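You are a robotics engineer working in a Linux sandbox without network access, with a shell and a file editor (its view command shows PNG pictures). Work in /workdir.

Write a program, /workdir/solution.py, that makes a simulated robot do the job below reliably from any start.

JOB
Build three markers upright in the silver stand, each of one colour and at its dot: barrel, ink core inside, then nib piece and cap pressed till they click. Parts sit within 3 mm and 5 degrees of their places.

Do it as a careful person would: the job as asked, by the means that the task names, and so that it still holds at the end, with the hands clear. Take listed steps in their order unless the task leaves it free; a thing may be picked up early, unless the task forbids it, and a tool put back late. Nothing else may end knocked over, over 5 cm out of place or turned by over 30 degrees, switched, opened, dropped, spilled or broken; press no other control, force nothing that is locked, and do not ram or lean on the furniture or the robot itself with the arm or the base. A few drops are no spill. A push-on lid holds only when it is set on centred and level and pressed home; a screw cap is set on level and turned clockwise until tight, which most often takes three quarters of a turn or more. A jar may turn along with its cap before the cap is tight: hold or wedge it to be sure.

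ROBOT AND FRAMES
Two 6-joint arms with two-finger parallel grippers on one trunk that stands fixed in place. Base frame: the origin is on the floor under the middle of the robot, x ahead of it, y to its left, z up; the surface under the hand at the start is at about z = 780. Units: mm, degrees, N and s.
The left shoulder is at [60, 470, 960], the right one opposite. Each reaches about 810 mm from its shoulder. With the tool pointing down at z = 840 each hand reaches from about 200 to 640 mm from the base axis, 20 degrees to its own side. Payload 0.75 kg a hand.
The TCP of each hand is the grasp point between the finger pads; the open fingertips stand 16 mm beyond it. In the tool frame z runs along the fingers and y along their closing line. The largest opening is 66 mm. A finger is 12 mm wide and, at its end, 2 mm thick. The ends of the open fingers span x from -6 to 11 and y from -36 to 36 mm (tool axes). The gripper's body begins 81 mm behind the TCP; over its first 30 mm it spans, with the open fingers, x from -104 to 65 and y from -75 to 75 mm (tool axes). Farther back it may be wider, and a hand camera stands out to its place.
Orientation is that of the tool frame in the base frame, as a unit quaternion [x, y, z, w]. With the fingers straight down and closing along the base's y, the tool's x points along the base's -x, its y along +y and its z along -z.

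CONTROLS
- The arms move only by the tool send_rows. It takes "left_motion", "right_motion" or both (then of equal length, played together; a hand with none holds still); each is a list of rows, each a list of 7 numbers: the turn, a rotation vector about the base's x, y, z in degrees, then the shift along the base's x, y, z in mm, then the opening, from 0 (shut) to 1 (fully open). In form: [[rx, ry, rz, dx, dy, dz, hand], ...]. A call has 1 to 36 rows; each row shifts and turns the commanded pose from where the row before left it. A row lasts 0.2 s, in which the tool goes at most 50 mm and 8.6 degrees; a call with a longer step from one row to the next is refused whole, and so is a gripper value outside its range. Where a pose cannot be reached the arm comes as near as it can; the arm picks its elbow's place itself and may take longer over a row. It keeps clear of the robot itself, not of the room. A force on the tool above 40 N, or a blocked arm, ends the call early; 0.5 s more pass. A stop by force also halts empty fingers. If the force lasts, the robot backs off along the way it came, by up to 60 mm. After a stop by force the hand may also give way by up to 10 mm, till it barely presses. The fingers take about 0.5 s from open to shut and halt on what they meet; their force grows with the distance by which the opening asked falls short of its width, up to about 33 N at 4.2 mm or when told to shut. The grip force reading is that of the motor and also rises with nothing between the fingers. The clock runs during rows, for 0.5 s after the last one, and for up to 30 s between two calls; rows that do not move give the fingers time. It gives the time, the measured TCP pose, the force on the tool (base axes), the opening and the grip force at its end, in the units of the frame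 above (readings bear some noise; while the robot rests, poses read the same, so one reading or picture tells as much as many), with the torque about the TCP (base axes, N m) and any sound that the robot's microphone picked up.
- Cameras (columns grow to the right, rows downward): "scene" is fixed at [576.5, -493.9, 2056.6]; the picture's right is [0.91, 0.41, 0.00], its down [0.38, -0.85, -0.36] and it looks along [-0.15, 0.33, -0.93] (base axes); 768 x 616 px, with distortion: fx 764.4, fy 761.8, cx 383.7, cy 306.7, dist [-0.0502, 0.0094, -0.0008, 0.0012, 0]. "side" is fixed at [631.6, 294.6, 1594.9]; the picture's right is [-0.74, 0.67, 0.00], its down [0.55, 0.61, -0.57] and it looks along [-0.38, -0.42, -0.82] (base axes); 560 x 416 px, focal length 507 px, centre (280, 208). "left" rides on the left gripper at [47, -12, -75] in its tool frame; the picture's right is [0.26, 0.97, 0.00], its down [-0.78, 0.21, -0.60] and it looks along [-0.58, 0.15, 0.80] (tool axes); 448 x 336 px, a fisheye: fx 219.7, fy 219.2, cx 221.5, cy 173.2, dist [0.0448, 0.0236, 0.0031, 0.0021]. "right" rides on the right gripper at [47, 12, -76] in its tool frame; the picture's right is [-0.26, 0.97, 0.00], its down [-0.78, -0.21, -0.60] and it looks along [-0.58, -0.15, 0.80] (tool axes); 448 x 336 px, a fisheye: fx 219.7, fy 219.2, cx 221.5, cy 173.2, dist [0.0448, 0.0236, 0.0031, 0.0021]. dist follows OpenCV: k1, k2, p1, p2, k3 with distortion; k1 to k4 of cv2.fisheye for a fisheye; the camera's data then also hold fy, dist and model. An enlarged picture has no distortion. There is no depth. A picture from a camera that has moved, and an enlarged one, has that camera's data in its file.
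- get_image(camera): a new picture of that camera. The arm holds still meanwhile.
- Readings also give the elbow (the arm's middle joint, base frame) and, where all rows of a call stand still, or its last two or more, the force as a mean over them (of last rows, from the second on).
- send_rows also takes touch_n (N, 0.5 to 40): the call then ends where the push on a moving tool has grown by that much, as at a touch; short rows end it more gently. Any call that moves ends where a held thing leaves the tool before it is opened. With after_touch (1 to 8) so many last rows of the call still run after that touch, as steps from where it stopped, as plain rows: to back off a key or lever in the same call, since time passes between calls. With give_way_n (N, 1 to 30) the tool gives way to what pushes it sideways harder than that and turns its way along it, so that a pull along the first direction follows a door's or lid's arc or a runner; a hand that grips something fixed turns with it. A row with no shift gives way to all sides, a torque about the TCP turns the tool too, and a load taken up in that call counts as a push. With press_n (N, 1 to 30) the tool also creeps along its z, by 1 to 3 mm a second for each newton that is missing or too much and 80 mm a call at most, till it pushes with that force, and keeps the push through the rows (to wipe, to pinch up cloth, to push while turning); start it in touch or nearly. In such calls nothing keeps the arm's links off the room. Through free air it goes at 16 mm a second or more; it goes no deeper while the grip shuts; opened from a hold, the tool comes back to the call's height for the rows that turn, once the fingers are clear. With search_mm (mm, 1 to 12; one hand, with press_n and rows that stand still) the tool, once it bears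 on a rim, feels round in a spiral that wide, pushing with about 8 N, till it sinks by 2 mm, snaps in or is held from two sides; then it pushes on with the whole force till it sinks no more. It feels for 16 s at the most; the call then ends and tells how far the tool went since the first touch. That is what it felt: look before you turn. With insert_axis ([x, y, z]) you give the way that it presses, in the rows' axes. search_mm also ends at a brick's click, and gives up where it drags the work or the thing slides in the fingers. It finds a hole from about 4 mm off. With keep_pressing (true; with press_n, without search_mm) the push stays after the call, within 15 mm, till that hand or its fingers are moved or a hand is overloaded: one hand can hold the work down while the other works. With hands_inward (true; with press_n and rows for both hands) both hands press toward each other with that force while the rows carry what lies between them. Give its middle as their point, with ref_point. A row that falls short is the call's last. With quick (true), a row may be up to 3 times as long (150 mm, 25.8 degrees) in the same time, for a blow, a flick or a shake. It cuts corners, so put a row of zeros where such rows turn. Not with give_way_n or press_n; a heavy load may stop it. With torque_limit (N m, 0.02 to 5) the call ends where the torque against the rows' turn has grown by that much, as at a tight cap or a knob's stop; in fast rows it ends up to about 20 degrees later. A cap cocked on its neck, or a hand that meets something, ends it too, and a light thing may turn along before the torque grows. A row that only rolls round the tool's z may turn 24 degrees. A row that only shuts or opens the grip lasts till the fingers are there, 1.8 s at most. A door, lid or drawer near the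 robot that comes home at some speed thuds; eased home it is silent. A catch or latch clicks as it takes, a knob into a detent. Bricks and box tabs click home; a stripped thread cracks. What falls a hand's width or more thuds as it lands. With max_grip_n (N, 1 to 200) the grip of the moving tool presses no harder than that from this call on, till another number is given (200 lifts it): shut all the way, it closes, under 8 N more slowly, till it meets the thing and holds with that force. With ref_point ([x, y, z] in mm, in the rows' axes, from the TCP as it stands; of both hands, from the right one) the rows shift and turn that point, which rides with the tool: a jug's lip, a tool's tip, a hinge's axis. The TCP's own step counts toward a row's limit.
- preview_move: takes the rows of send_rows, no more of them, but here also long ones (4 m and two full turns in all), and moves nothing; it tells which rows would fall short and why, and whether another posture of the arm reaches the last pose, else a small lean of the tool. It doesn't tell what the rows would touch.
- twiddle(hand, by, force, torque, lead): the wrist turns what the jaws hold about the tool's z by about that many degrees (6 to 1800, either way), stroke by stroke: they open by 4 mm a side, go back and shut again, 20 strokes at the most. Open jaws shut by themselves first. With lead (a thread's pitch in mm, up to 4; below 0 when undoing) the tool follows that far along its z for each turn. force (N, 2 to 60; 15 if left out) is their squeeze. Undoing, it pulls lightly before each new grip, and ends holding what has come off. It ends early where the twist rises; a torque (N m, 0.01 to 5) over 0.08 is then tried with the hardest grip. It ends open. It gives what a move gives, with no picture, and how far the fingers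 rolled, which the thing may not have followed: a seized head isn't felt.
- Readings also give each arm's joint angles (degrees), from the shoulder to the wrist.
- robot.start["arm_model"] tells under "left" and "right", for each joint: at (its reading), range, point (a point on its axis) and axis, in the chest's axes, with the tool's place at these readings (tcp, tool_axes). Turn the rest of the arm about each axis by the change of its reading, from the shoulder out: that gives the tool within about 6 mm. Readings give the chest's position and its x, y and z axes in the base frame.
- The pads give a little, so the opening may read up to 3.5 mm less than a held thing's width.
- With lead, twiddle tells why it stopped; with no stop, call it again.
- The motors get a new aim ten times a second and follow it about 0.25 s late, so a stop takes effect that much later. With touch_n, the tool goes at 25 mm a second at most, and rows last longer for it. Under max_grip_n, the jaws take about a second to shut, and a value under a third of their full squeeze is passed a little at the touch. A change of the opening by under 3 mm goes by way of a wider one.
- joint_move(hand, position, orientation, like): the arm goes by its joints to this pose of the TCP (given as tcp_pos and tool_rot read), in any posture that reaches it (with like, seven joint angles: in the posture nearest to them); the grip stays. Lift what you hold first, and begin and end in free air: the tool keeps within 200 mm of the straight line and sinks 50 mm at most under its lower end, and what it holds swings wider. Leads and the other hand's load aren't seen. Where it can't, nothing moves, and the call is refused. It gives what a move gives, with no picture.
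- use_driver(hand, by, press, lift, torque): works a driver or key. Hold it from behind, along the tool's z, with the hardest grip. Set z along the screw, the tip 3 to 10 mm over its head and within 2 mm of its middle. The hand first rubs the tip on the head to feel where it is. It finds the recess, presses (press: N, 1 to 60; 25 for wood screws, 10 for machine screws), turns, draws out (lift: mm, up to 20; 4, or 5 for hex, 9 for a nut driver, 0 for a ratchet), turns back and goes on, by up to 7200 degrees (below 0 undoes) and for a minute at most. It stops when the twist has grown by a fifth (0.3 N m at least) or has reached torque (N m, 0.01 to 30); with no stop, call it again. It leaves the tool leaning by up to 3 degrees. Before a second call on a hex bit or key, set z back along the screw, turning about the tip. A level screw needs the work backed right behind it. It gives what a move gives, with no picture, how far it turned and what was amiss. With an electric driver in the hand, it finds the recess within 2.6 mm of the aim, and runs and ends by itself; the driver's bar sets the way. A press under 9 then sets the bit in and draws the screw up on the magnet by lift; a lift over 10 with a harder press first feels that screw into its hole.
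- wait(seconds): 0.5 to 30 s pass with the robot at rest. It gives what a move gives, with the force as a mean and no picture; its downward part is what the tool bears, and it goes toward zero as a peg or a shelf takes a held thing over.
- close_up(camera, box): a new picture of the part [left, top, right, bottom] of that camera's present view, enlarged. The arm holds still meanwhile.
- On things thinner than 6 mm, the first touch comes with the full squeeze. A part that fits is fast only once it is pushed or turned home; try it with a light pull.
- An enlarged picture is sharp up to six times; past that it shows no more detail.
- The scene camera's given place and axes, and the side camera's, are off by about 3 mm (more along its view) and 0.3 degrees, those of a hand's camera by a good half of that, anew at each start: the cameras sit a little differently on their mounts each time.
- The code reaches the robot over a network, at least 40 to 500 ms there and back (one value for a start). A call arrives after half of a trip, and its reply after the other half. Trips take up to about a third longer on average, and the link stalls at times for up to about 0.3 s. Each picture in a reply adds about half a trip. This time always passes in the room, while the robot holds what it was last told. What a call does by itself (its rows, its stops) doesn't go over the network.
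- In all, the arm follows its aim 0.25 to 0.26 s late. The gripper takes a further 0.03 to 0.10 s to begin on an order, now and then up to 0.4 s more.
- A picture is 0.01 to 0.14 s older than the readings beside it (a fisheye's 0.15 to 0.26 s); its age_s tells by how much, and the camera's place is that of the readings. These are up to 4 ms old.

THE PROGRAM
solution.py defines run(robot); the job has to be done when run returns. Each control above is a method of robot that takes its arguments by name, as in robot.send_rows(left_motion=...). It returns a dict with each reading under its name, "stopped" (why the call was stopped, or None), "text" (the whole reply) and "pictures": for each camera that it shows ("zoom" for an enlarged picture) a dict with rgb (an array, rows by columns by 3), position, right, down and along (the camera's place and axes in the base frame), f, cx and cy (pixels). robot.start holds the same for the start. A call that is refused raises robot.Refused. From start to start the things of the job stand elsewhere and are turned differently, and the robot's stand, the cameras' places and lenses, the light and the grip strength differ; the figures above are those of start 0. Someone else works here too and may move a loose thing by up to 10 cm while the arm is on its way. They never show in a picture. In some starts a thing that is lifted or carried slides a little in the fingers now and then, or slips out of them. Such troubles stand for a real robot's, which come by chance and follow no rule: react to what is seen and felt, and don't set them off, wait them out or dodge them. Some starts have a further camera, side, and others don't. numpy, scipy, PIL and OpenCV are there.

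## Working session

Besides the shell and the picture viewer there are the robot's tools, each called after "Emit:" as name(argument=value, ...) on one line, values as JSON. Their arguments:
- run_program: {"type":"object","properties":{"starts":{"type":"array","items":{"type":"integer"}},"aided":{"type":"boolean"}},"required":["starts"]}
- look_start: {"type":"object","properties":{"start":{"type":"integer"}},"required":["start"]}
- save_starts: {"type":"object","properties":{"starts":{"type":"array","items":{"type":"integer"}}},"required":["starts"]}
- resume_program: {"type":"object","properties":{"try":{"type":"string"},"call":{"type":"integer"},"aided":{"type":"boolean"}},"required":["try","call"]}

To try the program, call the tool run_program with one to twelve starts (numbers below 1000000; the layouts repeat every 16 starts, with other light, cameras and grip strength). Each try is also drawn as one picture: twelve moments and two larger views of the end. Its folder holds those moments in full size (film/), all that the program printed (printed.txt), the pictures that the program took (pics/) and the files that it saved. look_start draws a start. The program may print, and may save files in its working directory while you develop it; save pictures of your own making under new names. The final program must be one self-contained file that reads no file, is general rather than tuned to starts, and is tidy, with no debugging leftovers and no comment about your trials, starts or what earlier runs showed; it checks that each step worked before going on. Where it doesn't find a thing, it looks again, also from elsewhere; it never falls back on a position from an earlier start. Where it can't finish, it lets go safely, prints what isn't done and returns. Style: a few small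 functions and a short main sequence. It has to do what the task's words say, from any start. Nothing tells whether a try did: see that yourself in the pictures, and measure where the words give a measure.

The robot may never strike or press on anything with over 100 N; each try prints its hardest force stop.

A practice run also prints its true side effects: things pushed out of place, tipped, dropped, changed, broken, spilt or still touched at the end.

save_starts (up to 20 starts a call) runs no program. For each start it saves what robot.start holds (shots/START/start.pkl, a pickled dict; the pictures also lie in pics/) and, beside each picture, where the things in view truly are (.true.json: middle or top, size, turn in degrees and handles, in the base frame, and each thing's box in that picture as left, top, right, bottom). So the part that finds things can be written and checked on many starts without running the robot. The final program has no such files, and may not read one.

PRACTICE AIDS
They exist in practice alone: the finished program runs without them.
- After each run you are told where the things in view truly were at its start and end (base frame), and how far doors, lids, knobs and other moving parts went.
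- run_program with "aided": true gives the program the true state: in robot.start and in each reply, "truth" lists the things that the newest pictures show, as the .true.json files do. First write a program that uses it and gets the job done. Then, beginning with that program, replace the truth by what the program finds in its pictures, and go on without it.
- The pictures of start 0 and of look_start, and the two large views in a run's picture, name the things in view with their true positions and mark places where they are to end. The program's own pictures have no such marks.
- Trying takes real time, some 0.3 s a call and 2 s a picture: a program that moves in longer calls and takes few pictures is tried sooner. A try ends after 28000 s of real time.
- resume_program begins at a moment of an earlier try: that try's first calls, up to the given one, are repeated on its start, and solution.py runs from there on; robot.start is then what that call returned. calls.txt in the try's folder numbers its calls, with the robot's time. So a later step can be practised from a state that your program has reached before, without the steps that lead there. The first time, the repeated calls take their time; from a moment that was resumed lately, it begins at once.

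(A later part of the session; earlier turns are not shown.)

Emit:
run_program(starts=[310,306,311,324,325,328,330,333], aided=true)

```text
start 310: the program ran to its end; ended at 1437 s after 609 calls; force stops 0; side effects: refill red cap is still touched; picture: runs/044_start310/film.png
truly, at the start (base frame, mm): red marker barrel middle [455.0, 120.0, 841.0], turned -90.0 degrees; red ink core middle [455.0, -272.0, 830.0], turned -90.0 degrees; purple marker barrel middle [455.0, 172.0, 841.0], turned -90.0 degrees; purple ink core middle [455.0, -168.0, 830.0], turned -90.0 degrees; blue marker barrel middle [455.0, 68.0, 841.0], turned -90.0 degrees; blue ink core middle [455.0, -220.0, 830.0], turned -90.0 degrees; red nib piece middle [325.0, 191.0, 809.0], turned -70.0 degrees; red marker cap middle [285.0, -95.0, 798.0], turned -159.0 degrees; purple nib piece middle [341.0, 90.0, 809.0], turned -56.0 degrees; purple marker cap middle [360.0, -198.0, 808.0], turned 143.0 degrees; blue nib piece middle [279.0, 156.0, 798.0], turned 20.0 degrees; blue marker cap middle [335.0, -256.0, 808.0], turned -36.0 degrees; marker stand middle [415.0, -50.0, 808.0], turned -90.0 degrees; marker parts board middle [400.0, -50.0, 796.0], turned -90.0 degrees
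truly, at the end (base frame, mm): red marker barrel middle [423.0, 5.0, 847.0], turned -78.0 degrees; red ink core middle [423.0, 5.0, 848.0], turned -116.0 degrees; purple marker barrel middle [423.0, -50.0, 847.0], turned -88.0 degrees; purple ink core middle [423.0, -50.0, 848.0], turned -82.0 degrees; blue marker barrel middle [423.0, -105.0, 847.0], turned -148.0 degrees; blue ink core middle [424.0, -105.0, 848.0], turned -80.0 degrees; red nib piece middle [423.0, 5.0, 907.0], turned -17.0 degrees; red marker cap middle [101.0, -49.0, 147.0], turned -123.0 degrees; purple nib piece middle [423.0, -50.0, 907.0], turned -74.0 degrees; purple marker cap middle [423.0, -50.0, 919.0], turned 114.0 degrees; blue nib piece middle [423.0, -105.0, 907.0], turned -34.0 degrees; blue marker cap middle [423.0, -105.0, 919.0], turned 7.0 degrees; spray button middle [580.0, 525.0, 892.0], slid to -0.0 (shut 0.0, open 6.0); stamp cleaner spray middle [580.0, 525.0, 830.0], turned -90.0 degrees; gift box lid middle [575.0, 690.0, 816.0], turned -84.0 degrees; gift box middle [575.0, 690.0, 800.0], turned -84.0 degrees
truly, parts that move: spray button slides from 0 (shut) to 6 (open) mm: -0 at the start, -0 to -0 on the way, -0 at the end
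Trying again: test drop.
Trying again: test drop.
Trying again: test drop.
Trying again: test drop.
Trying again: the purple cap is no longer where it was.
Not done: the red marker lacks its cap.
366 243 1437 2071

start 306: the program ran to its end; ended at 1171 s after 491 calls; force stops 0; side effects: none; picture: runs/044_start306/film.png
truly, at the start (base frame, mm): red marker barrel middle [455.0, 70.0, 841.0], turned -90.0 degrees; red ink core middle [455.0, -322.0, 830.0], turned -90.0 degrees; purple marker barrel middle [455.0, 122.0, 841.0], turned -90.0 degrees; purple ink core middle [455.0, -218.0, 830.0], turned -90.0 degrees; blue marker barrel middle [455.0, 18.0, 841.0], turned -90.0 degrees; blue ink core middle [455.0, -270.0, 830.0], turned -90.0 degrees; red nib piece middle [317.0, 96.0, 809.0], turned 65.0 degrees; red marker cap middle [325.0, -214.0, 808.0], turned -105.0 degrees; purple nib piece middle [293.0, 39.0, 798.0], turned 17.0 degrees; purple marker cap middle [358.0, -287.0, 808.0], turned -170.0 degrees; blue nib piece middle [355.0, 70.0, 812.0], turned -90.0 degrees; blue marker cap middle [319.0, -414.0, 798.0], turned 36.0 degrees; marker stand middle [415.0, -100.0, 808.0], turned -90.0 degrees; marker parts board middle [400.0, -100.0, 796.0], turned -90.0 degrees; dark green fine tip cap middle [609.0, 122.0, 787.0], turned 54.0 degrees
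truly, at the end (base frame, mm): red marker barrel middle [423.0, -45.0, 847.0], turned -121.0 degrees; red ink core middle [423.0, -45.0, 848.0], turned 100.0 degrees; purple marker barrel middle [423.0, -100.0, 847.0], turned -115.0 degrees; purple ink core middle [423.0, -100.0, 848.0], turned -69.0 degrees; blue marker barrel middle [423.0, -155.0, 847.0], turned -60.0 degrees; blue ink core middle [422.0, -155.0, 848.0], turned -78.0 degrees; red nib piece middle [423.0, -45.0, 907.0], turned 46.0 degrees; red marker cap middle [423.0, -45.0, 919.0], turned -156.0 degrees; purple nib piece middle [423.0, -100.0, 907.0], turned -4.0 degrees; purple marker cap middle [423.0, -100.0, 919.0], turned -144.0 degrees; blue nib piece middle [423.0, -155.0, 907.0], turned -107.0 degrees; blue marker cap middle [423.0, -155.0, 919.0], turned 67.0 degrees; spray button middle [580.0, 475.0, 892.0], slid to -0.0 (shut 0.0, open 6.0); gift box lid middle [575.0, 640.0, 816.0], turned -84.0 degrees; gift box middle [575.0, 640.0, 800.0], turned -84.0 degrees; stamp cleaner spray middle [580.0, 475.0, 830.0], turned -90.0 degrees
truly, parts that move: spray button slides from 0 (shut) to 6 (open) mm: -0 at the start, -0 to -0 on the way, -0 at the end; square punch ram slides from 0 (shut) to 8 (open) mm: -0 at the start, -0 to -0 on the way, -0 at the end
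Trying again: test drop.
Trying again: test drop.
Trying again: the blue nib is no longer where it was.
Trying again: test drop.
Trying again: test drop.
327 164 1171 1620

start 311: the program ran to its end; ended at 1069 s after 419 calls; force stops 0; side effects: none; picture: runs/044_start311/film.png
truly, at the start (base frame, mm): red marker barrel middle [455.0, 220.0, 841.0], turned -90.0 degrees; red ink core middle [455.0, -172.0, 830.0], turned -90.0 degrees; purple marker barrel middle [455.0, 272.0, 841.0], turned -90.0 degrees; purple ink core middle [455.0, -68.0, 830.0], turned -90.0 degrees; blue marker barrel middle [455.0, 168.0, 841.0], turned -90.0 degrees; blue ink core middle [455.0, -120.0, 830.0], turned -90.0 degrees; red nib piece middle [279.0, 254.0, 798.0], turned 50.0 degrees; red marker cap middle [338.0, -64.0, 808.0], turned 7.0 degrees; purple nib piece middle [337.0, 87.0, 809.0], turned -116.0 degrees; purple marker cap middle [275.0, -89.0, 798.0], turned 52.0 degrees; blue nib piece middle [367.0, 199.0, 809.0], turned 61.0 degrees; blue marker cap middle [274.0, -231.0, 798.0], turned -159.0 degrees; marker stand middle [415.0, 50.0, 808.0], turned -90.0 degrees; marker parts board middle [400.0, 50.0, 796.0], turned -90.0 degrees; light green marker middle [626.0, -46.0, 790.0], turned 157.0 degrees; white card panel middle [598.0, -245.0, 780.0]
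truly, at the end (base frame, mm): red marker barrel middle [423.0, 105.0, 847.0], turned -121.0 degrees; red ink core middle [423.0, 105.0, 848.0], turned 0.0 degrees; purple marker barrel middle [423.0, 50.0, 847.0], turned -103.0 degrees; purple ink core middle [423.0, 50.0, 848.0], turned 40.0 degrees; blue marker barrel middle [423.0, -5.0, 847.0], turned -109.0 degrees; blue ink core middle [424.0, -6.0, 848.0], turned -79.0 degrees; red nib piece middle [423.0, 105.0, 907.0], turned 51.0 degrees; red marker cap middle [423.0, 105.0, 919.0], turned -5.0 degrees; purple nib piece middle [423.0, 50.0, 907.0], turned -117.0 degrees; purple marker cap middle [423.0, 50.0, 919.0], turned 72.0 degrees; blue nib piece middle [423.0, -5.0, 907.0], turned 99.0 degrees; blue marker cap middle [423.0, -5.0, 919.0], turned -97.0 degrees; spray button middle [580.0, 625.0, 892.0], slid to -0.0 (shut 0.0, open 6.0); stamp cleaner spray middle [580.0, 625.0, 830.0], turned -90.0 degrees; dotted embossing plate middle [575.0, -525.0, 783.0], turned -88.0 degrees; stamp scrubber middle [575.0, 490.0, 786.0], turned -88.0 degrees
truly, parts that move: spray button slides from 0 (shut) to 6 (open) mm: -0 at the start, -0 to -0 on the way, -0 at the end
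Trying again: test drop.
Trying again: test drop.
Trying again: the purple nib is no longer where it was.
Trying again: test drop.
Trying again: test drop.
278 141 1068 1427

start 324: the program ran to its end; ended at 1279 s after 517 calls; force stops 0; side effects: none; picture: runs/044_start324/film.png
truly, at the start (base frame, mm): red marker barrel middle [505.0, 120.0, 841.0], turned -90.0 degrees; red ink core middle [505.0, -272.0, 830.0], turned -90.0 degrees; purple marker barrel middle [505.0, 172.0, 841.0], turned -90.0 degrees; purple ink core middle [505.0, -168.0, 830.0], turned -90.0 degrees; blue marker barrel middle [505.0, 68.0, 841.0], turned -90.0 degrees; blue ink core middle [505.0, -220.0, 830.0], turned -90.0 degrees; red nib piece middle [364.0, 195.0, 809.0], turned -16.0 degrees; red marker cap middle [388.0, -114.0, 808.0], turned 32.0 degrees; purple nib piece middle [356.0, -8.0, 809.0], turned -166.0 degrees; purple marker cap middle [428.0, -193.0, 808.0], turned -51.0 degrees; blue nib piece middle [434.0, 112.0, 809.0], turned -122.0 degrees; blue marker cap middle [404.0, -330.0, 798.0], turned -131.0 degrees; marker stand middle [465.0, -50.0, 808.0], turned -90.0 degrees; marker parts board middle [450.0, -50.0, 796.0], turned -90.0 degrees; dark green fine tip cap middle [659.0, 172.0, 787.0], turned 54.0 degrees; turtle card strip middle [692.0, -25.0, 784.0]
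truly, at the end (base frame, mm): red marker barrel middle [473.0, 5.0, 847.0], turned -120.0 degrees; red ink core middle [473.0, 5.0, 848.0], turned -111.0 degrees; purple marker barrel middle [473.0, -50.0, 847.0], turned -123.0 degrees; purple ink core middle [472.0, -50.0, 848.0], turned -95.0 degrees; blue marker barrel middle [473.0, -105.0, 847.0], turned -22.0 degrees; blue ink core middle [473.0, -105.0, 848.0], turned -40.0 degrees; red nib piece middle [473.0, 5.0, 907.0], turned -99.0 degrees; red marker cap middle [473.0, 5.0, 919.0], turned 42.0 degrees; purple nib piece middle [473.0, -50.0, 907.0], turned 174.0 degrees; purple marker cap middle [473.0, -50.0, 919.0], turned -80.0 degrees; blue nib piece middle [473.0, -105.0, 907.0], turned -103.0 degrees; blue marker cap middle [473.0, -105.0, 919.0], turned -160.0 degrees; stamp cleaner spray middle [630.0, 525.0, 830.0], turned -90.0 degrees; gift box lid middle [625.0, 690.0, 816.0], turned -84.0 degrees
truly, parts that move: spray button slides from 0 (shut) to 6 (open) mm: -0 at the start, -0 to -0 on the way, -0 at the end
Trying again: test drop.
Trying again: test drop.
Trying again: test drop.
Trying again: test drop.
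351 166 1279 1777

start 325: the program ran to its end; ended at 1410 s after 613 calls; force stops 0; side effects: refill blue cap on the floor; picture: runs/044_start325/film.png
truly, at the start (base frame, mm): red marker barrel middle [455.0, 170.0, 841.0], turned -90.0 degrees; red ink core middle [455.0, -222.0, 830.0], turned -90.0 degrees; purple marker barrel middle [455.0, 222.0, 841.0], turned -90.0 degrees; purple ink core middle [455.0, -118.0, 830.0], turned -90.0 degrees; blue marker barrel middle [455.0, 118.0, 841.0], turned -90.0 degrees; blue ink core middle [455.0, -170.0, 830.0], turned -90.0 degrees; red nib piece middle [291.0, 283.0, 798.0], turned -52.0 degrees; red marker cap middle [278.0, -94.0, 798.0], turned 149.0 degrees; purple nib piece middle [305.0, 126.0, 809.0], turned 77.0 degrees; purple marker cap middle [395.0, -190.0, 808.0], turned -163.0 degrees; blue nib piece middle [268.0, 152.0, 798.0], turned -128.0 degrees; blue marker cap middle [283.0, -262.0, 798.0], turned 13.0 degrees; marker stand middle [415.0, 0.0, 808.0], turned -90.0 degrees; marker parts board middle [400.0, 0.0, 796.0], turned -90.0 degrees; light green marker middle [626.0, -96.0, 790.0], turned 157.0 degrees; dark green fine tip cap middle [609.0, 222.0, 787.0], turned 54.0 degrees
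truly, at the end (base frame, mm): red marker barrel middle [423.0, 55.0, 847.0], turned -118.0 degrees; red ink core middle [423.0, 56.0, 848.0], turned 166.0 degrees; purple marker barrel middle [423.0, 0.0, 847.0], turned 114.0 degrees; purple ink core middle [423.0, -1.0, 848.0], turned -100.0 degrees; blue marker barrel middle [423.0, -55.0, 847.0], turned -128.0 degrees; blue ink core middle [423.0, -55.0, 848.0], turned -84.0 degrees; red nib piece middle [423.0, 55.0, 907.0], turned 20.0 degrees; red marker cap middle [423.0, 55.0, 919.0], turned 167.0 degrees; purple nib piece middle [423.0, 0.0, 907.0], turned 58.0 degrees; purple marker cap middle [423.0, 0.0, 919.0], turned 167.0 degrees; blue nib piece middle [423.0, -55.0, 907.0], turned -148.0 degrees; blue marker cap middle [139.0, -464.0, 7.0], turned -179.0 degrees; spray button middle [580.0, 575.0, 892.0], slid to -0.0 (shut 0.0, open 6.0); stamp cleaner spray middle [580.0, 575.0, 830.0], turned -90.0 degrees; gift box lid middle [575.0, 740.0, 816.0], turned -84.0 degrees; dotted embossing plate middle [575.0, -575.0, 783.0], turned -88.0 degrees
truly, parts that move: spray button slides from 0 (shut) to 6 (open) mm: -0 at the start, -0 to -0 on the way, -0 at the end
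Trying again: test drop.
Trying again: test drop.
Trying again: test drop.
Trying again: the blue cap is no longer where it was.
Trying again: test drop.
Not done: the blue marker lacks its cap.
383 230 1406 1954

start 328: the program ran to its end; ended at 1866 s after 819 calls; force stops 2, the hardest at 40 N; side effects: none; picture: runs/044_start328/film.png
truly, at the start (base frame, mm): red marker barrel middle [555.0, 220.0, 841.0], turned -90.0 degrees; red ink core middle [555.0, -172.0, 830.0], turned -90.0 degrees; purple marker barrel middle [555.0, 272.0, 841.0], turned -90.0 degrees; purple ink core middle [555.0, -68.0, 830.0], turned -90.0 degrees; blue marker barrel middle [555.0, 168.0, 841.0], turned -90.0 degrees; blue ink core middle [555.0, -120.0, 830.0], turned -90.0 degrees; red nib piece middle [373.0, 236.0, 798.0], turned 166.0 degrees; red marker cap middle [408.0, -3.0, 808.0], turned 79.0 degrees; purple nib piece middle [464.0, 121.0, 809.0], turned 158.0 degrees; purple marker cap middle [385.0, -141.0, 798.0], turned -102.0 degrees; blue nib piece middle [416.0, 190.0, 809.0], turned -155.0 degrees; blue marker cap middle [446.0, -181.0, 808.0], turned -143.0 degrees; marker stand middle [515.0, 50.0, 808.0], turned -90.0 degrees; marker parts board middle [500.0, 50.0, 796.0], turned -90.0 degrees; light green marker middle [726.0, -46.0, 790.0], turned 157.0 degrees
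truly, at the end (base frame, mm): red marker barrel middle [523.0, 105.0, 847.0], turned -108.0 degrees; red ink core middle [524.0, 104.0, 848.0], turned 139.0 degrees; purple marker barrel middle [524.0, 50.0, 847.0], turned -125.0 degrees; purple ink core middle [524.0, 50.0, 848.0], turned -57.0 degrees; blue marker barrel middle [523.0, -5.0, 847.0], turned 97.0 degrees; blue ink core middle [524.0, -5.0, 848.0], turned -56.0 degrees; red nib piece middle [523.0, 105.0, 907.0], turned 105.0 degrees; red marker cap middle [523.0, 105.0, 919.0], turned 89.0 degrees; purple nib piece middle [524.0, 50.0, 907.0], turned -97.0 degrees; purple marker cap middle [524.0, 50.0, 919.0], turned -23.0 degrees; blue nib piece middle [523.0, -5.0, 907.0], turned 126.0 degrees; blue marker cap middle [523.0, -5.0, 919.0], turned -177.0 degrees; spray button middle [680.0, 625.0, 892.0], slid to -0.0 (shut 0.0, open 6.0)
truly, parts that move: spray button slides from 0 (shut) to 6 (open) mm: -0 at the start, -0 to -0 on the way, -0 at the end
Trying again: test drop.
Trying again: test drop.
Trying again: the purple nib is no longer where it was.
Trying again: stopped in row 4 (left hand): the held thing left the tool; the commanded pose is now the measured one.
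Trying again: stopped in row 6 (left hand): the force on the tool passed its limit at 40 N (the readings are from after the stop); the commanded pose is now the measured one.
Trying again: stopped in row 6 (left hand): the force on the tool passed its limit at 40 N (the readings are from after the stop); the commanded pose is now the measured one.
Trying again: test drop.
Trying again: test drop.
Trying again: the blue nib is no longer where it was.
549 270 1866 2739

start 330: the program ran to its end; ended at 481 s after 227 calls; force stops 0; side effects: refill red barrel is still touched; picture: runs/044_start330/film.png
truly, at the start (base frame, mm): red marker barrel middle [405.0, 120.0, 841.0], turned -90.0 degrees; red ink core middle [405.0, -272.0, 830.0], turned -90.0 degrees; purple marker barrel middle [405.0, 172.0, 841.0], turned -90.0 degrees; purple ink core middle [405.0, -168.0, 830.0], turned -90.0 degrees; blue marker barrel middle [405.0, 68.0, 841.0], turned -90.0 degrees; blue ink core middle [405.0, -220.0, 830.0], turned -90.0 degrees; red nib piece middle [251.0, 144.0, 809.0], turned 28.0 degrees; red marker cap middle [240.0, -174.0, 798.0], turned 5.0 degrees; purple nib piece middle [348.0, 69.0, 809.0], turned -144.0 degrees; purple marker cap middle [304.0, -192.0, 808.0], turned 165.0 degrees; blue nib piece middle [218.0, 123.0, 798.0], turned 170.0 degrees; blue marker cap middle [333.0, -315.0, 798.0], turned 167.0 degrees; marker stand middle [365.0, -50.0, 808.0], turned -90.0 degrees; marker parts board middle [350.0, -50.0, 796.0], turned -90.0 degrees; light green marker middle [576.0, -146.0, 790.0], turned 157.0 degrees; dark green fine tip cap middle [559.0, 172.0, 787.0], turned 54.0 degrees
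truly, at the end (base frame, mm): red marker barrel middle [501.0, 119.0, 861.0], turned -142.0 degrees; red ink core middle [405.0, -272.0, 830.0], turned -90.0 degrees; purple marker barrel middle [373.0, -50.0, 847.0], turned -132.0 degrees; purple ink core middle [405.0, -168.0, 830.0], turned -90.0 degrees; blue marker barrel middle [373.0, -105.0, 847.0], turned -120.0 degrees; blue ink core middle [405.0, -220.0, 830.0], turned -90.0 degrees; red nib piece middle [251.0, 144.0, 809.0], turned 28.0 degrees; red marker cap middle [240.0, -174.0, 798.0], turned 5.0 degrees; purple nib piece middle [348.0, 69.0, 809.0], turned -144.0 degrees; purple marker cap middle [304.0, -192.0, 808.0], turned 165.0 degrees; blue nib piece middle [218.0, 123.0, 798.0], turned 170.0 degrees; blue marker cap middle [333.0, -315.0, 798.0], turned 167.0 degrees; dark green fine tip cap middle [559.0, 172.0, 787.0], turned 54.0 degrees; dark green marker middle [621.0, 128.0, 787.0], turned -126.0 degrees; light green fine tip cap middle [642.0, 153.0, 787.0], turned 61.0 degrees; dark green brush tip cap middle [659.0, 101.0, 787.0], turned -126.0 degrees
truly, parts that move: spray button slides from 0 (shut) to 6 (open) mm: -0 at the start, -0 to -0 on the way, -0 at the end
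is no place to set the red barrel down.
Trying again: there is no place to set the red barrel down.
Trying again: there is no place to set the red barrel down.
Trying again: there is no place to set the red barrel down.
Trying again: there is no place to set the red barrel down.
Trying again: there is no place to set the red barrel down.
Trying again: there is no place to set the red barrel down.
Trying again: there is no place to set the red barrel down.
Trying again: there is no place to set the red barrel down.
Trying again: there is no place to set the red barrel down.
Trying again: there is no place to set the red barrel down.
Trying again: there is no place to set the red barrel down.
Trying again: there is no place to set the red barrel down.
Trying again: there is no place to set the red barrel down.
Trying again: there is no place to set the red barrel down.
Trying again: there is no place to set the red barrel down.
Trying again: there is no place to set the red barrel down.
Trying again: there is no place to set the red barrel down.
Trying again: there is no place to set the red barrel down.
Trying again: there is no place to set the red barrel down.
Trying again: there is no place to set the red barrel down.
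Trying again: there is no place to set the red barrel down.
Trying again: there is no place to set the red barrel down.
Trying again: there is no place to set the red barrel down.
Trying again: there is no place to set the red barrel down.
Trying again: there is no place to set the red barrel down.
Trying again: there is no place to set the red barrel down.
Trying again: there is no place to set the red barrel down.
Trying again: there is no place to set the red barrel down.
Trying again: there is no place to set the red barrel down.
Trying again: there is no place to set the red barrel down.
Trying again: there is no place to set the red barrel down.
Trying again: there is no place to set the red barrel down.
Trying again: there is no place to set the red barrel down.
Trying again: there is no place to set the red barrel down.
Trying again: there is no place to set the red barrel down.
Trying again: there is no place to set the red barrel down.
Trying again: there is no place to set the red barrel down.
Trying again: there is no place to set the red barrel down.
Not done: the red marker lacks its barrel, core, nib, cap.
Not done: the purple marker lacks its core, nib, cap.
Not done: the blue marker lacks its core, nib, cap.
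168 59 480 686

start 333: the program ran to its end; ended at 943 s after 365 calls; force stops 0; side effects: none; picture: runs/044_start333/film.png
truly, at the start (base frame, mm): red marker barrel middle [455.0, 20.0, 841.0], turned -90.0 degrees; red ink core middle [455.0, -372.0, 830.0], turned -90.0 degrees; purple marker barrel middle [455.0, 72.0, 841.0], turned -90.0 degrees; purple ink core middle [455.0, -268.0, 830.0], turned -90.0 degrees; blue marker barrel middle [455.0, -32.0, 841.0], turned -90.0 degrees; blue ink core middle [455.0, -320.0, 830.0], turned -90.0 degrees; red nib piece middle [271.0, 67.0, 798.0], turned -156.0 degrees; red marker cap middle [320.0, -171.0, 808.0], turned -123.0 degrees; purple nib piece middle [311.0, -116.0, 809.0], turned -140.0 degrees; purple marker cap middle [330.0, -322.0, 808.0], turned -113.0 degrees; blue nib piece middle [280.0, 37.0, 798.0], turned 72.0 degrees; blue marker cap middle [268.0, -384.0, 798.0], turned 32.0 degrees; marker stand middle [415.0, -150.0, 808.0], turned -90.0 degrees; marker parts board middle [400.0, -150.0, 796.0], turned -90.0 degrees; dark green fine tip cap middle [609.0, 72.0, 787.0], turned 54.0 degrees; light green marker middle [626.0, -246.0, 790.0], turned 157.0 degrees
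truly, at the end (base frame, mm): red marker barrel middle [423.0, -95.0, 847.0], turned -120.0 degrees; red ink core middle [423.0, -96.0, 848.0], turned -59.0 degrees; purple marker barrel middle [423.0, -150.0, 847.0], turned -141.0 degrees; purple ink core middle [423.0, -149.0, 848.0], turned -71.0 degrees; blue marker barrel middle [423.0, -205.0, 847.0], turned -121.0 degrees; blue ink core middle [437.0, -287.0, 795.0], turned -1.0 degrees; red nib piece middle [423.0, -95.0, 907.0], turned 143.0 degrees; red marker cap middle [423.0, -95.0, 919.0], turned -134.0 degrees; purple nib piece middle [423.0, -150.0, 907.0], turned -150.0 degrees; purple marker cap middle [423.0, -150.0, 919.0], turned -77.0 degrees; blue nib piece middle [280.0, 37.0, 798.0], turned 72.0 degrees; blue marker cap middle [268.0, -384.0, 798.0], turned 32.0 degrees; gift box lid middle [575.0, 590.0, 816.0], turned -84.0 degrees; spray button middle [580.0, 425.0, 892.0], slid to -0.0 (shut 0.0, open 6.0); gift box middle [575.0, 590.0, 800.0], turned -84.0 degrees; green card strip middle [590.0, -560.0, 780.0]
truly, parts that move: spray button slides from 0 (shut) to 6 (open) mm: -0 at the start, -0 to -0 on the way, -0 at the end
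Trying again: test drop.
Trying again: test drop.
Trying again: test drop.
Trying again: test drop.
Not done: the blue marker lacks its core, nib, cap.
238 127 943 1261
```

```bash
cd /workdir && ls && wc -l src/*.py && cat src/h_job.py
```

```text
__pycache__
build.sh
dev
lg
old
pics
runs
shots
solution.py
src
start0
view
  196 src/a_geo.py
  203 src/b_arm.py
  237 src/c_parts.py
  168 src/d_bench.py
  125 src/e_plan.py
  190 src/f_survey.py
  282 src/g_handle.py
   69 src/h_job.py
 1470 total


# --------------------------------------------------------------------- job

def prepare(bench):
    """Finds the stand, calibrates both arms on it and finds the parts."""
    for arm in bench.arms:
        arm.resync()
    bench.park()
    find_stand(bench)
    for arm in bench.arms:
        calibrate(bench, arm)
    survey(bench, list(product(SHAPES, COLOURS)))


def empty_hands(bench):
    """Sets down whatever a hand still holds; a part that has clicked or is gone may be in its place already."""
    for arm in bench.arms:
        if part := arm.held:
            arm.resync()
            if arm.clicks < 1 and arm.gap > STEPS[part.kind].width - 4:
                put_down(bench, arm)
            else:
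                release(bench, arm)
                if part.kind != 'core':
                    with suppress(Trouble):
                        confirm(bench, arm, part.kind, part.colour)


def fit_one(bench, plan):
    """Brings a part into its marker, or at least to a better place."""
    pick(bench, plan)
    if plan.direct:
        insert(bench, plan.arm)
        confirm(bench, plan.arm, plan.part.kind, plan.part.colour)
    else:
        put_down(bench, plan.arm)


def fit_all(bench, kind):
    """Brings the parts of one kind into the markers that are ready for them."""
    for _ in range(10):
        try:
            empty_hands(bench)
            wanted = [(kind, colour) for colour, due in bench.due.items() if due[:1] == [kind]]
            if any(key not in bench.loose for key in wanted):
                survey(bench, wanted)
            plan = plan_next(bench, [bench.loose[key] for key in wanted if key in bench.loose])
            if plan is None:
                return
            fit_one(bench, plan)
        except Trouble as trouble:
            print(f'Trying again: {trouble}.')


def run(robot):
    bench = Bench(robot)
    try:
        prepare(bench)
        for kind in 2 * list(SHAPES):  # the second round is for parts that were hidden or hemmed in
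            fit_all(bench, kind)
    except Trouble as trouble:
        print(f'Giving up: {trouble}.')
    with suppress(Trouble):
        empty_hands(bench)
        bench.park()
    for colour, due in bench.due.items():
        if due:
            print(f'Not done: the {colour} marker lacks its {", ".join(due)}.')
```

```bash
cd /workdir && cat src/g_handle.py
```

```text
# ---------------------------------------------------------------- handling

SOFTNESS = np.array([.2, .22, .25, .4, .4, .4])  # degrees by which each joint gives under a N m
SCATTER = np.array([.12, .2, .3, .35, .25, .3])  # degrees by which each joint misses where it is sent
# Where one attempt after another aims, in mm along and across the line of sight of the hand that watches.
SEARCH = 1.3 * np.array([0 * X, 0 * X, X, -X, Y, -Y, 2 * X, -2 * X])


def correction(motions, miss):
    """The step of one or two joints that is likely to leave the least of a level miss."""
    options = []
    for joints in map(list, [*combinations((0, 2, 3, 4, 5), 1), *combinations((0, 2, 3, 4, 5), 2)]):
        effects, step = motions[joints].T, np.zeros(6)
        system = np.vstack([effects, .25 * np.eye(len(joints))])
        step[joints], (left,), *_ = np.linalg.lstsq(system, np.r_[miss, np.zeros(len(joints))], rcond=None)
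        options.append((left + .5 * ((effects * SCATTER[joints]) ** 2).sum(), step))
    return min(options, key=lambda option: option[0])[1]


def line_up(arm, point, goal, R, tolerance):
    """Brings a point of the tool just above the goal, so that lowering the shoulder alone would take it there."""
    for attempt in range(30):
        motions, gap = arm.motions(point), goal - arm.place_of(point)
        fall = motions[1] / motions[1, 2]
        miss = (gap - gap[2] * fall)[:2]
        if attempt == 0 or not 2 < -gap[2] < 14 or np.linalg.norm(miss) > 4:
            arm.move(goal + 7 * fall - R @ point, R, 4)
        elif np.linalg.norm(miss) < tolerance * (1 + attempt / 30):
            return
        else:
            step = correction((motions - motions[:, 2:] * fall)[:, :2], miss)
            height = step @ motions[:, 2] - gap[2]
            if not 3 < height < 13:
                step[1] = (7 - height) / motions[1, 2]
            arm.nudge(step)
    raise Trouble('the hand does not line up')


def lower(arm, point, height):
    """Lowers a point of the tool by the shoulder alone, which leaves the other joints at rest.

    It ends at the height or on something that is in the way, and gives how far it is still above the height.
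    """
    rate, leads = -arm.motions(point)[1, 2], arm.leads(arm.q)
    start, end = arm.q + leads.mean(0), arm.q + leads.mean(0)
    left = arm.place_of(point)[2] - height
    start[1] = arm.q[1] + leads[0, 1] - .3
    end[1] = arm.q[1] + leads[0, 1] + left / rate
    arm.play([*np.linspace(start, end, int(left / 2.5) + 2), end, end], rest=0)
    return arm.place_of(point)[2] - height


def press(arm, line, R):
    """Presses the held part down on a vertical line, harder step by step, till it clicks.

    Then it eases off to a light push, but no further, since a slight pull takes a nib piece out of its barrel.
    """
    lead, force = arm.leads(arm.q)[0, 1] - (arm.aim - arm.q)[1], 0
    while arm.clicks < 1 and force < 40 and (force == 0 or arm.push < 26):
        foot = np.r_[line[:2], arm.load().foot[2]]
        astray = arm.joints(foot - R @ arm.held.foot, R) - arm.q
        newton = -np.degrees(arm.motions(arm.held.foot)[:, 2]) / 1000 * SOFTNESS
        step = 4 * newton + .5 * astray + np.eye(6)[1] * lead
        arm.play([arm.aim + step / 2, arm.aim + step])
        lead, force = 0, force + 4
    if force and arm.push > 7:
        arm.play([arm.aim - min(arm.push - 6, force) * newton])


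def hover(arm, pose, height):
    """The pose, raised so that the lowest point of the hand and of what it holds is at the height."""
    p, R = pose
    return p + (height - arm.lowest(p, R)) * UP, R


def hold_for(bench, arm, held, part, but):
    """The hand's pose and opening for having a part, lying in it as held, at the place of part."""
    hold = best_hold(arm, held, part, bench.blocks(but), bench.ceiling())
    if hold.cost == np.inf:
        raise Trouble(f'there is no room for the hand at the {part}')
    return hold


def release(bench, arm):
    """Opens the fingers a little, lifts them clear of everything and opens them wide."""
    arm.grip(STEPS[arm.held.kind].width + PLAY)
    arm.held = None
    arm.rise(bench.ceiling() + 5 - arm.lowest(*arm.pose()), 8)
    arm.opening = 66


def pick(bench, plan):
    """Looks at the part once more from just above it, grips it and lifts it."""
    arm, planned, grasp = plan.arm, plan.part, plan.grasp
    width, top = STEPS[planned.kind].width, planned.block()[-1]
    _, p, R, opening = hold_for(bench, arm, grasp, planned, planned)
    bench.clear_way(arm)
    arm.opening = opening
    arm.travel(*hover(arm, (p, R), top + 14), bench.ceiling())
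    del bench.loose[planned.kind, planned.colour]
    view = arm.zoom(planned.ends(), 18)
    score, part = settle(bench, view, locate(bench, view, planned, 10)[1])
    if score < .3:
        raise Trouble(f'the {part} is no longer where it was')
    R = swing(planned.axis, part.axis) @ R
    p = part.foot - R @ grasp.foot - (0 if part.upright else 1.5) * UP
    arm.move(*hover(arm, (p, R), top + 4), 6)
    line_up(arm, PAD, p + R @ PAD, R, 1.3)
    for _ in range(3):
        if lower(arm, PAD, (p + R @ PAD)[2]) < 1.2:
            break
    arm.hold(part)
    arm.held = arm.held.placed(arm.held.foot * [1, 0, 1], unit(arm.held.axis * [1, 0, 1]))
    arm.clicks = 0
    arm.grip(0)
    if not width - 2.5 < arm.gap < 2 * part.radius + .5:
        release(bench, arm)
        raise Trouble(f'the fingers did not get hold of the {part}')
    arm.rise(28)


def limbs(arm, p, R):
    """Points of the hand and the forearm at a pose."""
    elbow, wrist = chain(arm.side, inverse(arm.side, p, R))[3][2:4]
    return np.vstack([p + gripper(arm.opening) @ R.T, np.linspace(elbow, wrist, 12)])


def post_watcher(bench, arm, point, but):
    """Puts the other hand where its camera sees the point from the side of this hand's line of sight."""
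    watcher, blocks = bench.other(arm), bench.blocks(but)[3:]
    own = heading(point - arm.place_of(arm.camera.in_tool[0]))
    hand = limbs(arm, *arm.pose())
    swept, body = KDTree(np.vstack([hand + rise * UP for rise in (-70, 0, 70)])), KDTree(arm.place_of(BODY))

    def cost(look):
        room = swept.query(limbs(watcher, *look.pose))[0].min()
        clear = body.query(point - np.outer(np.arange(30, 220, 10), look.sight))[0].min()
        return (look.cost + hidden(look, point, blocks) + 10 * np.cos(np.radians(heading(look.sight) - own)) ** 2
                + max(0, 80 - room) + max(0, 30 - clear) + 8 * look.sight[2] ** 2)

    headings = bearing(watcher, point) + np.arange(-45, 46, 15)
    look = min(looks(watcher, point, headings, (48, 58, 68), bench.ceiling(), 230), key=cost, default=None)
    if look is None:
        raise Trouble(f'the {watcher.side} hand cannot get a view of the marker')
    watcher.travel(*look.pose, bench.ceiling())


def close_ups(bench, arm, target):
    """Pictures of the held part's foot and the target's top, by the hand's own camera and by the other one's."""
    load = arm.load()
    points = np.vstack([load.at([0, min(load.length, 55)]), target.crown()])
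    own, side = (a.zoom(points, 14) for a in (arm, bench.other(arm)))
    side.blinds, side.parts = side.blinds + own.blinds, own.parts
    return own, side


def see_target(own, side, target, watcher):
    """Fits the marker, or its hole, in both pictures, and shifts the watcher's so that they agree."""
    top, (floor, twists) = target.length, (0, []) if target.kind == 'hole' else (STAND_Z + 1, [2 * X, 2 * Y])
    fits = [target]
    for view in (own, side):
        ways = across(unit(target.at(top) - view.place))
        _, guess = slide([view], fits[-1:], grid(.7, *10 * ways), floor)
        fits.append(refine([view], guess, freedom(3 * ways, twists), top, floor)[1])
    shift = fits[1].at(top) - fits[2].at(top)
    side.place, watcher.drift = side.place + shift, watcher.drift + shift
    score, target = refine([own, side], fits[1], freedom(np.eye(3), twists), top, floor)
    if score < .25:
        raise Trouble(f'the {target.colour} marker is not where it should be')
    return target


def see_load(views, arm, target, reach):
    """Fits the held part, which may have slid or swivelled between the pads as far as reach says, in the pictures."""
    load, closing = arm.load(), arm.pose()[1][:, 1]
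    pivot, sideways = (arm.place_of(PAD) - load.foot) @ load.axis, np.cross(closing, load.axis)
    floor = target.ends()[1, 2] + .5 if load.radius <= target.radius else 0
    for view in views:
        view.parts = [target]
    swivels = [load.turned(twist, pivot) for twist in grid(3, 12 * reach * closing)]
    _, load = slide(views, swivels, grid(1, *reach * np.array([8 * load.axis, 6 * sideways, 2 * closing])), floor)
    return refine(views, load, freedom([2 * load.axis, 2 * sideways, closing], [3 * closing, sideways]), pivot, floor)


def approach(bench, arm, target, R):
    """Takes the held part to a little above its target; where the hand won't see that from there, it looks first."""
    top, glance = target.ends()[1], None
    p = top + 20 * UP - R @ arm.held.foot
    q = arm.joints(p, R)
    if not arm.camera.shows(arm.pixels(top, q), 12):
        options = looks(arm, top, heading(R[:, 2]) + np.arange(-40, 41, 10), range(20, 61, 10), bench.ceiling())
        if look := min(options, key=lambda look: look.cost + np.linalg.norm(arm.joints(*look.pose) - q), default=None):
            arm.travel(*look.pose, bench.ceiling())
            glance = arm.zoom(target.crown(), 20)
    arm.travel(p, R, bench.ceiling())
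    return glance


def upright(arm):
    """The nearest orientation of the tool in which the held part stands upright."""
    return swing(arm.load().axis, UP) @ arm.pose()[1]


def enter(bench, arm, target, glance, offset):
    """Brings the held part's foot a little way into its target; gives the mouth if it is in."""
    step, (own, side) = STEPS[arm.held.kind], close_ups(bench, arm, target)
    target = see_target(glance or own, side, target, bench.other(arm))
    score, load = see_load([own, side], arm, target, 1)
    if score < .25:
        raise Trouble(f'the {load} is not where it should be in the hand')
    arm.hold(load)
    mouth = target.at(step.mouth) + rot('z', heading(side.axes[:, 2])) @ offset
    line_up(arm, arm.held.foot, mouth, upright(arm), step.tolerance)
    if lower(arm, arm.held.foot, mouth[2] - step.entry) < step.entry - 2.5:
        score, load = see_load(close_ups(bench, arm, target), arm, target, .25)
        if score > .25 and np.linalg.norm((load.foot - mouth)[:2]) < 4.5 and load.foot[2] < mouth[2] - 1:
            return mouth
    return None


def seat(arm, mouth):
    """Takes the held part all the way in, and presses it if it is one that clicks; tells whether it is home."""
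    goal, R = mouth - STEPS[arm.held.kind].depth * UP, upright(arm)
    arm.move(goal - R @ arm.held.foot, R, 4, free=False)
    if arm.held.kind in CLICKING:
        for _ in range(2):
            press(arm, goal, R)
        return arm.clicks > 0
    return arm.load().foot[2] < goal[2] + 7


def insert(bench, arm):
    """Puts the held part in its place and lets go."""
    part, target = arm.held, bench.markers[arm.held.colour]
    R = hold_for(bench, arm, part, goal_of(bench, part), target).R
    for attempt, offset in enumerate(SEARCH):
        glance = approach(bench, arm, target, R)
        if attempt == 0:
            post_watcher(bench, arm, target.at(STEPS[part.kind].mouth), target)
        mouth, R = enter(bench, arm, target, glance, offset), upright(arm)
        if arm.clicks > 0 or mouth is not None and seat(arm, mouth):
            return release(bench, arm)
        arm.rise(target.ends()[1, 2] + 10 - arm.load().foot[2], 4)
    raise Trouble(f'the {part} does not go in')


def see_seat(view, part, marker):
    """The part as the picture shows it on the marker, at its seat or above, or None."""
    view.parts = [marker]
    floor = marker.ends()[1, 2] + 1 if part.radius <= marker.radius else 0
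    rises = np.arange(16, 50, 2) if part.kind == 'core' else np.arange(-4, 25)
    score, seen = slide([view], [part.placed(part.foot + rise * UP) for rise in rises],
                        grid(.7, 6 * unit(np.cross(UP, part.foot - view.place))), floor)
    return seen if score > .45 else None


def confirm(bench, arm, kind, colour):
    """Checks that a part that has been let go of sits in its place, where a core is out of sight, and notes it."""
    marker = bench.markers[colour]
    part = Part(kind, colour, bench.holes[colour] + (SEATS[kind] - HOLE_DEPTH) * UP)
    points = part.at([max(0, part.length - 70), part.length + 15])
    for view in two_looks(bench, points, 15, (50, 60), bench.other(arm).zoom(points, 15)):
        seen = see_seat(view, part, marker)
        if (seen.foot[2] < part.foot[2] + 6.5 if seen else kind == 'core') and (arm.clicks > 0 or kind not in CLICKING):
            bench.markers[colour] = part if kind == 'barrel' else marker if kind == 'core' else marker.fitted_with(kind)
            return bench.due[colour].remove(kind)
    if seen:
        bench.loose[kind, colour] = seen
    raise Trouble(f'the {part} is not in its place')


def put_down(bench, arm):
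    """Sets the held part down on a free place of the board."""
    place, hold = free_place(bench, arm)
    bench.clear_way(arm)
    arm.travel(hold.p + 14 * UP, hold.R, bench.ceiling())
    for _ in range(2):
        lower(arm, arm.held.foot, place.foot[2] - 3)
    arm.follow([arm.q], free=False)
    release(bench, arm)
```

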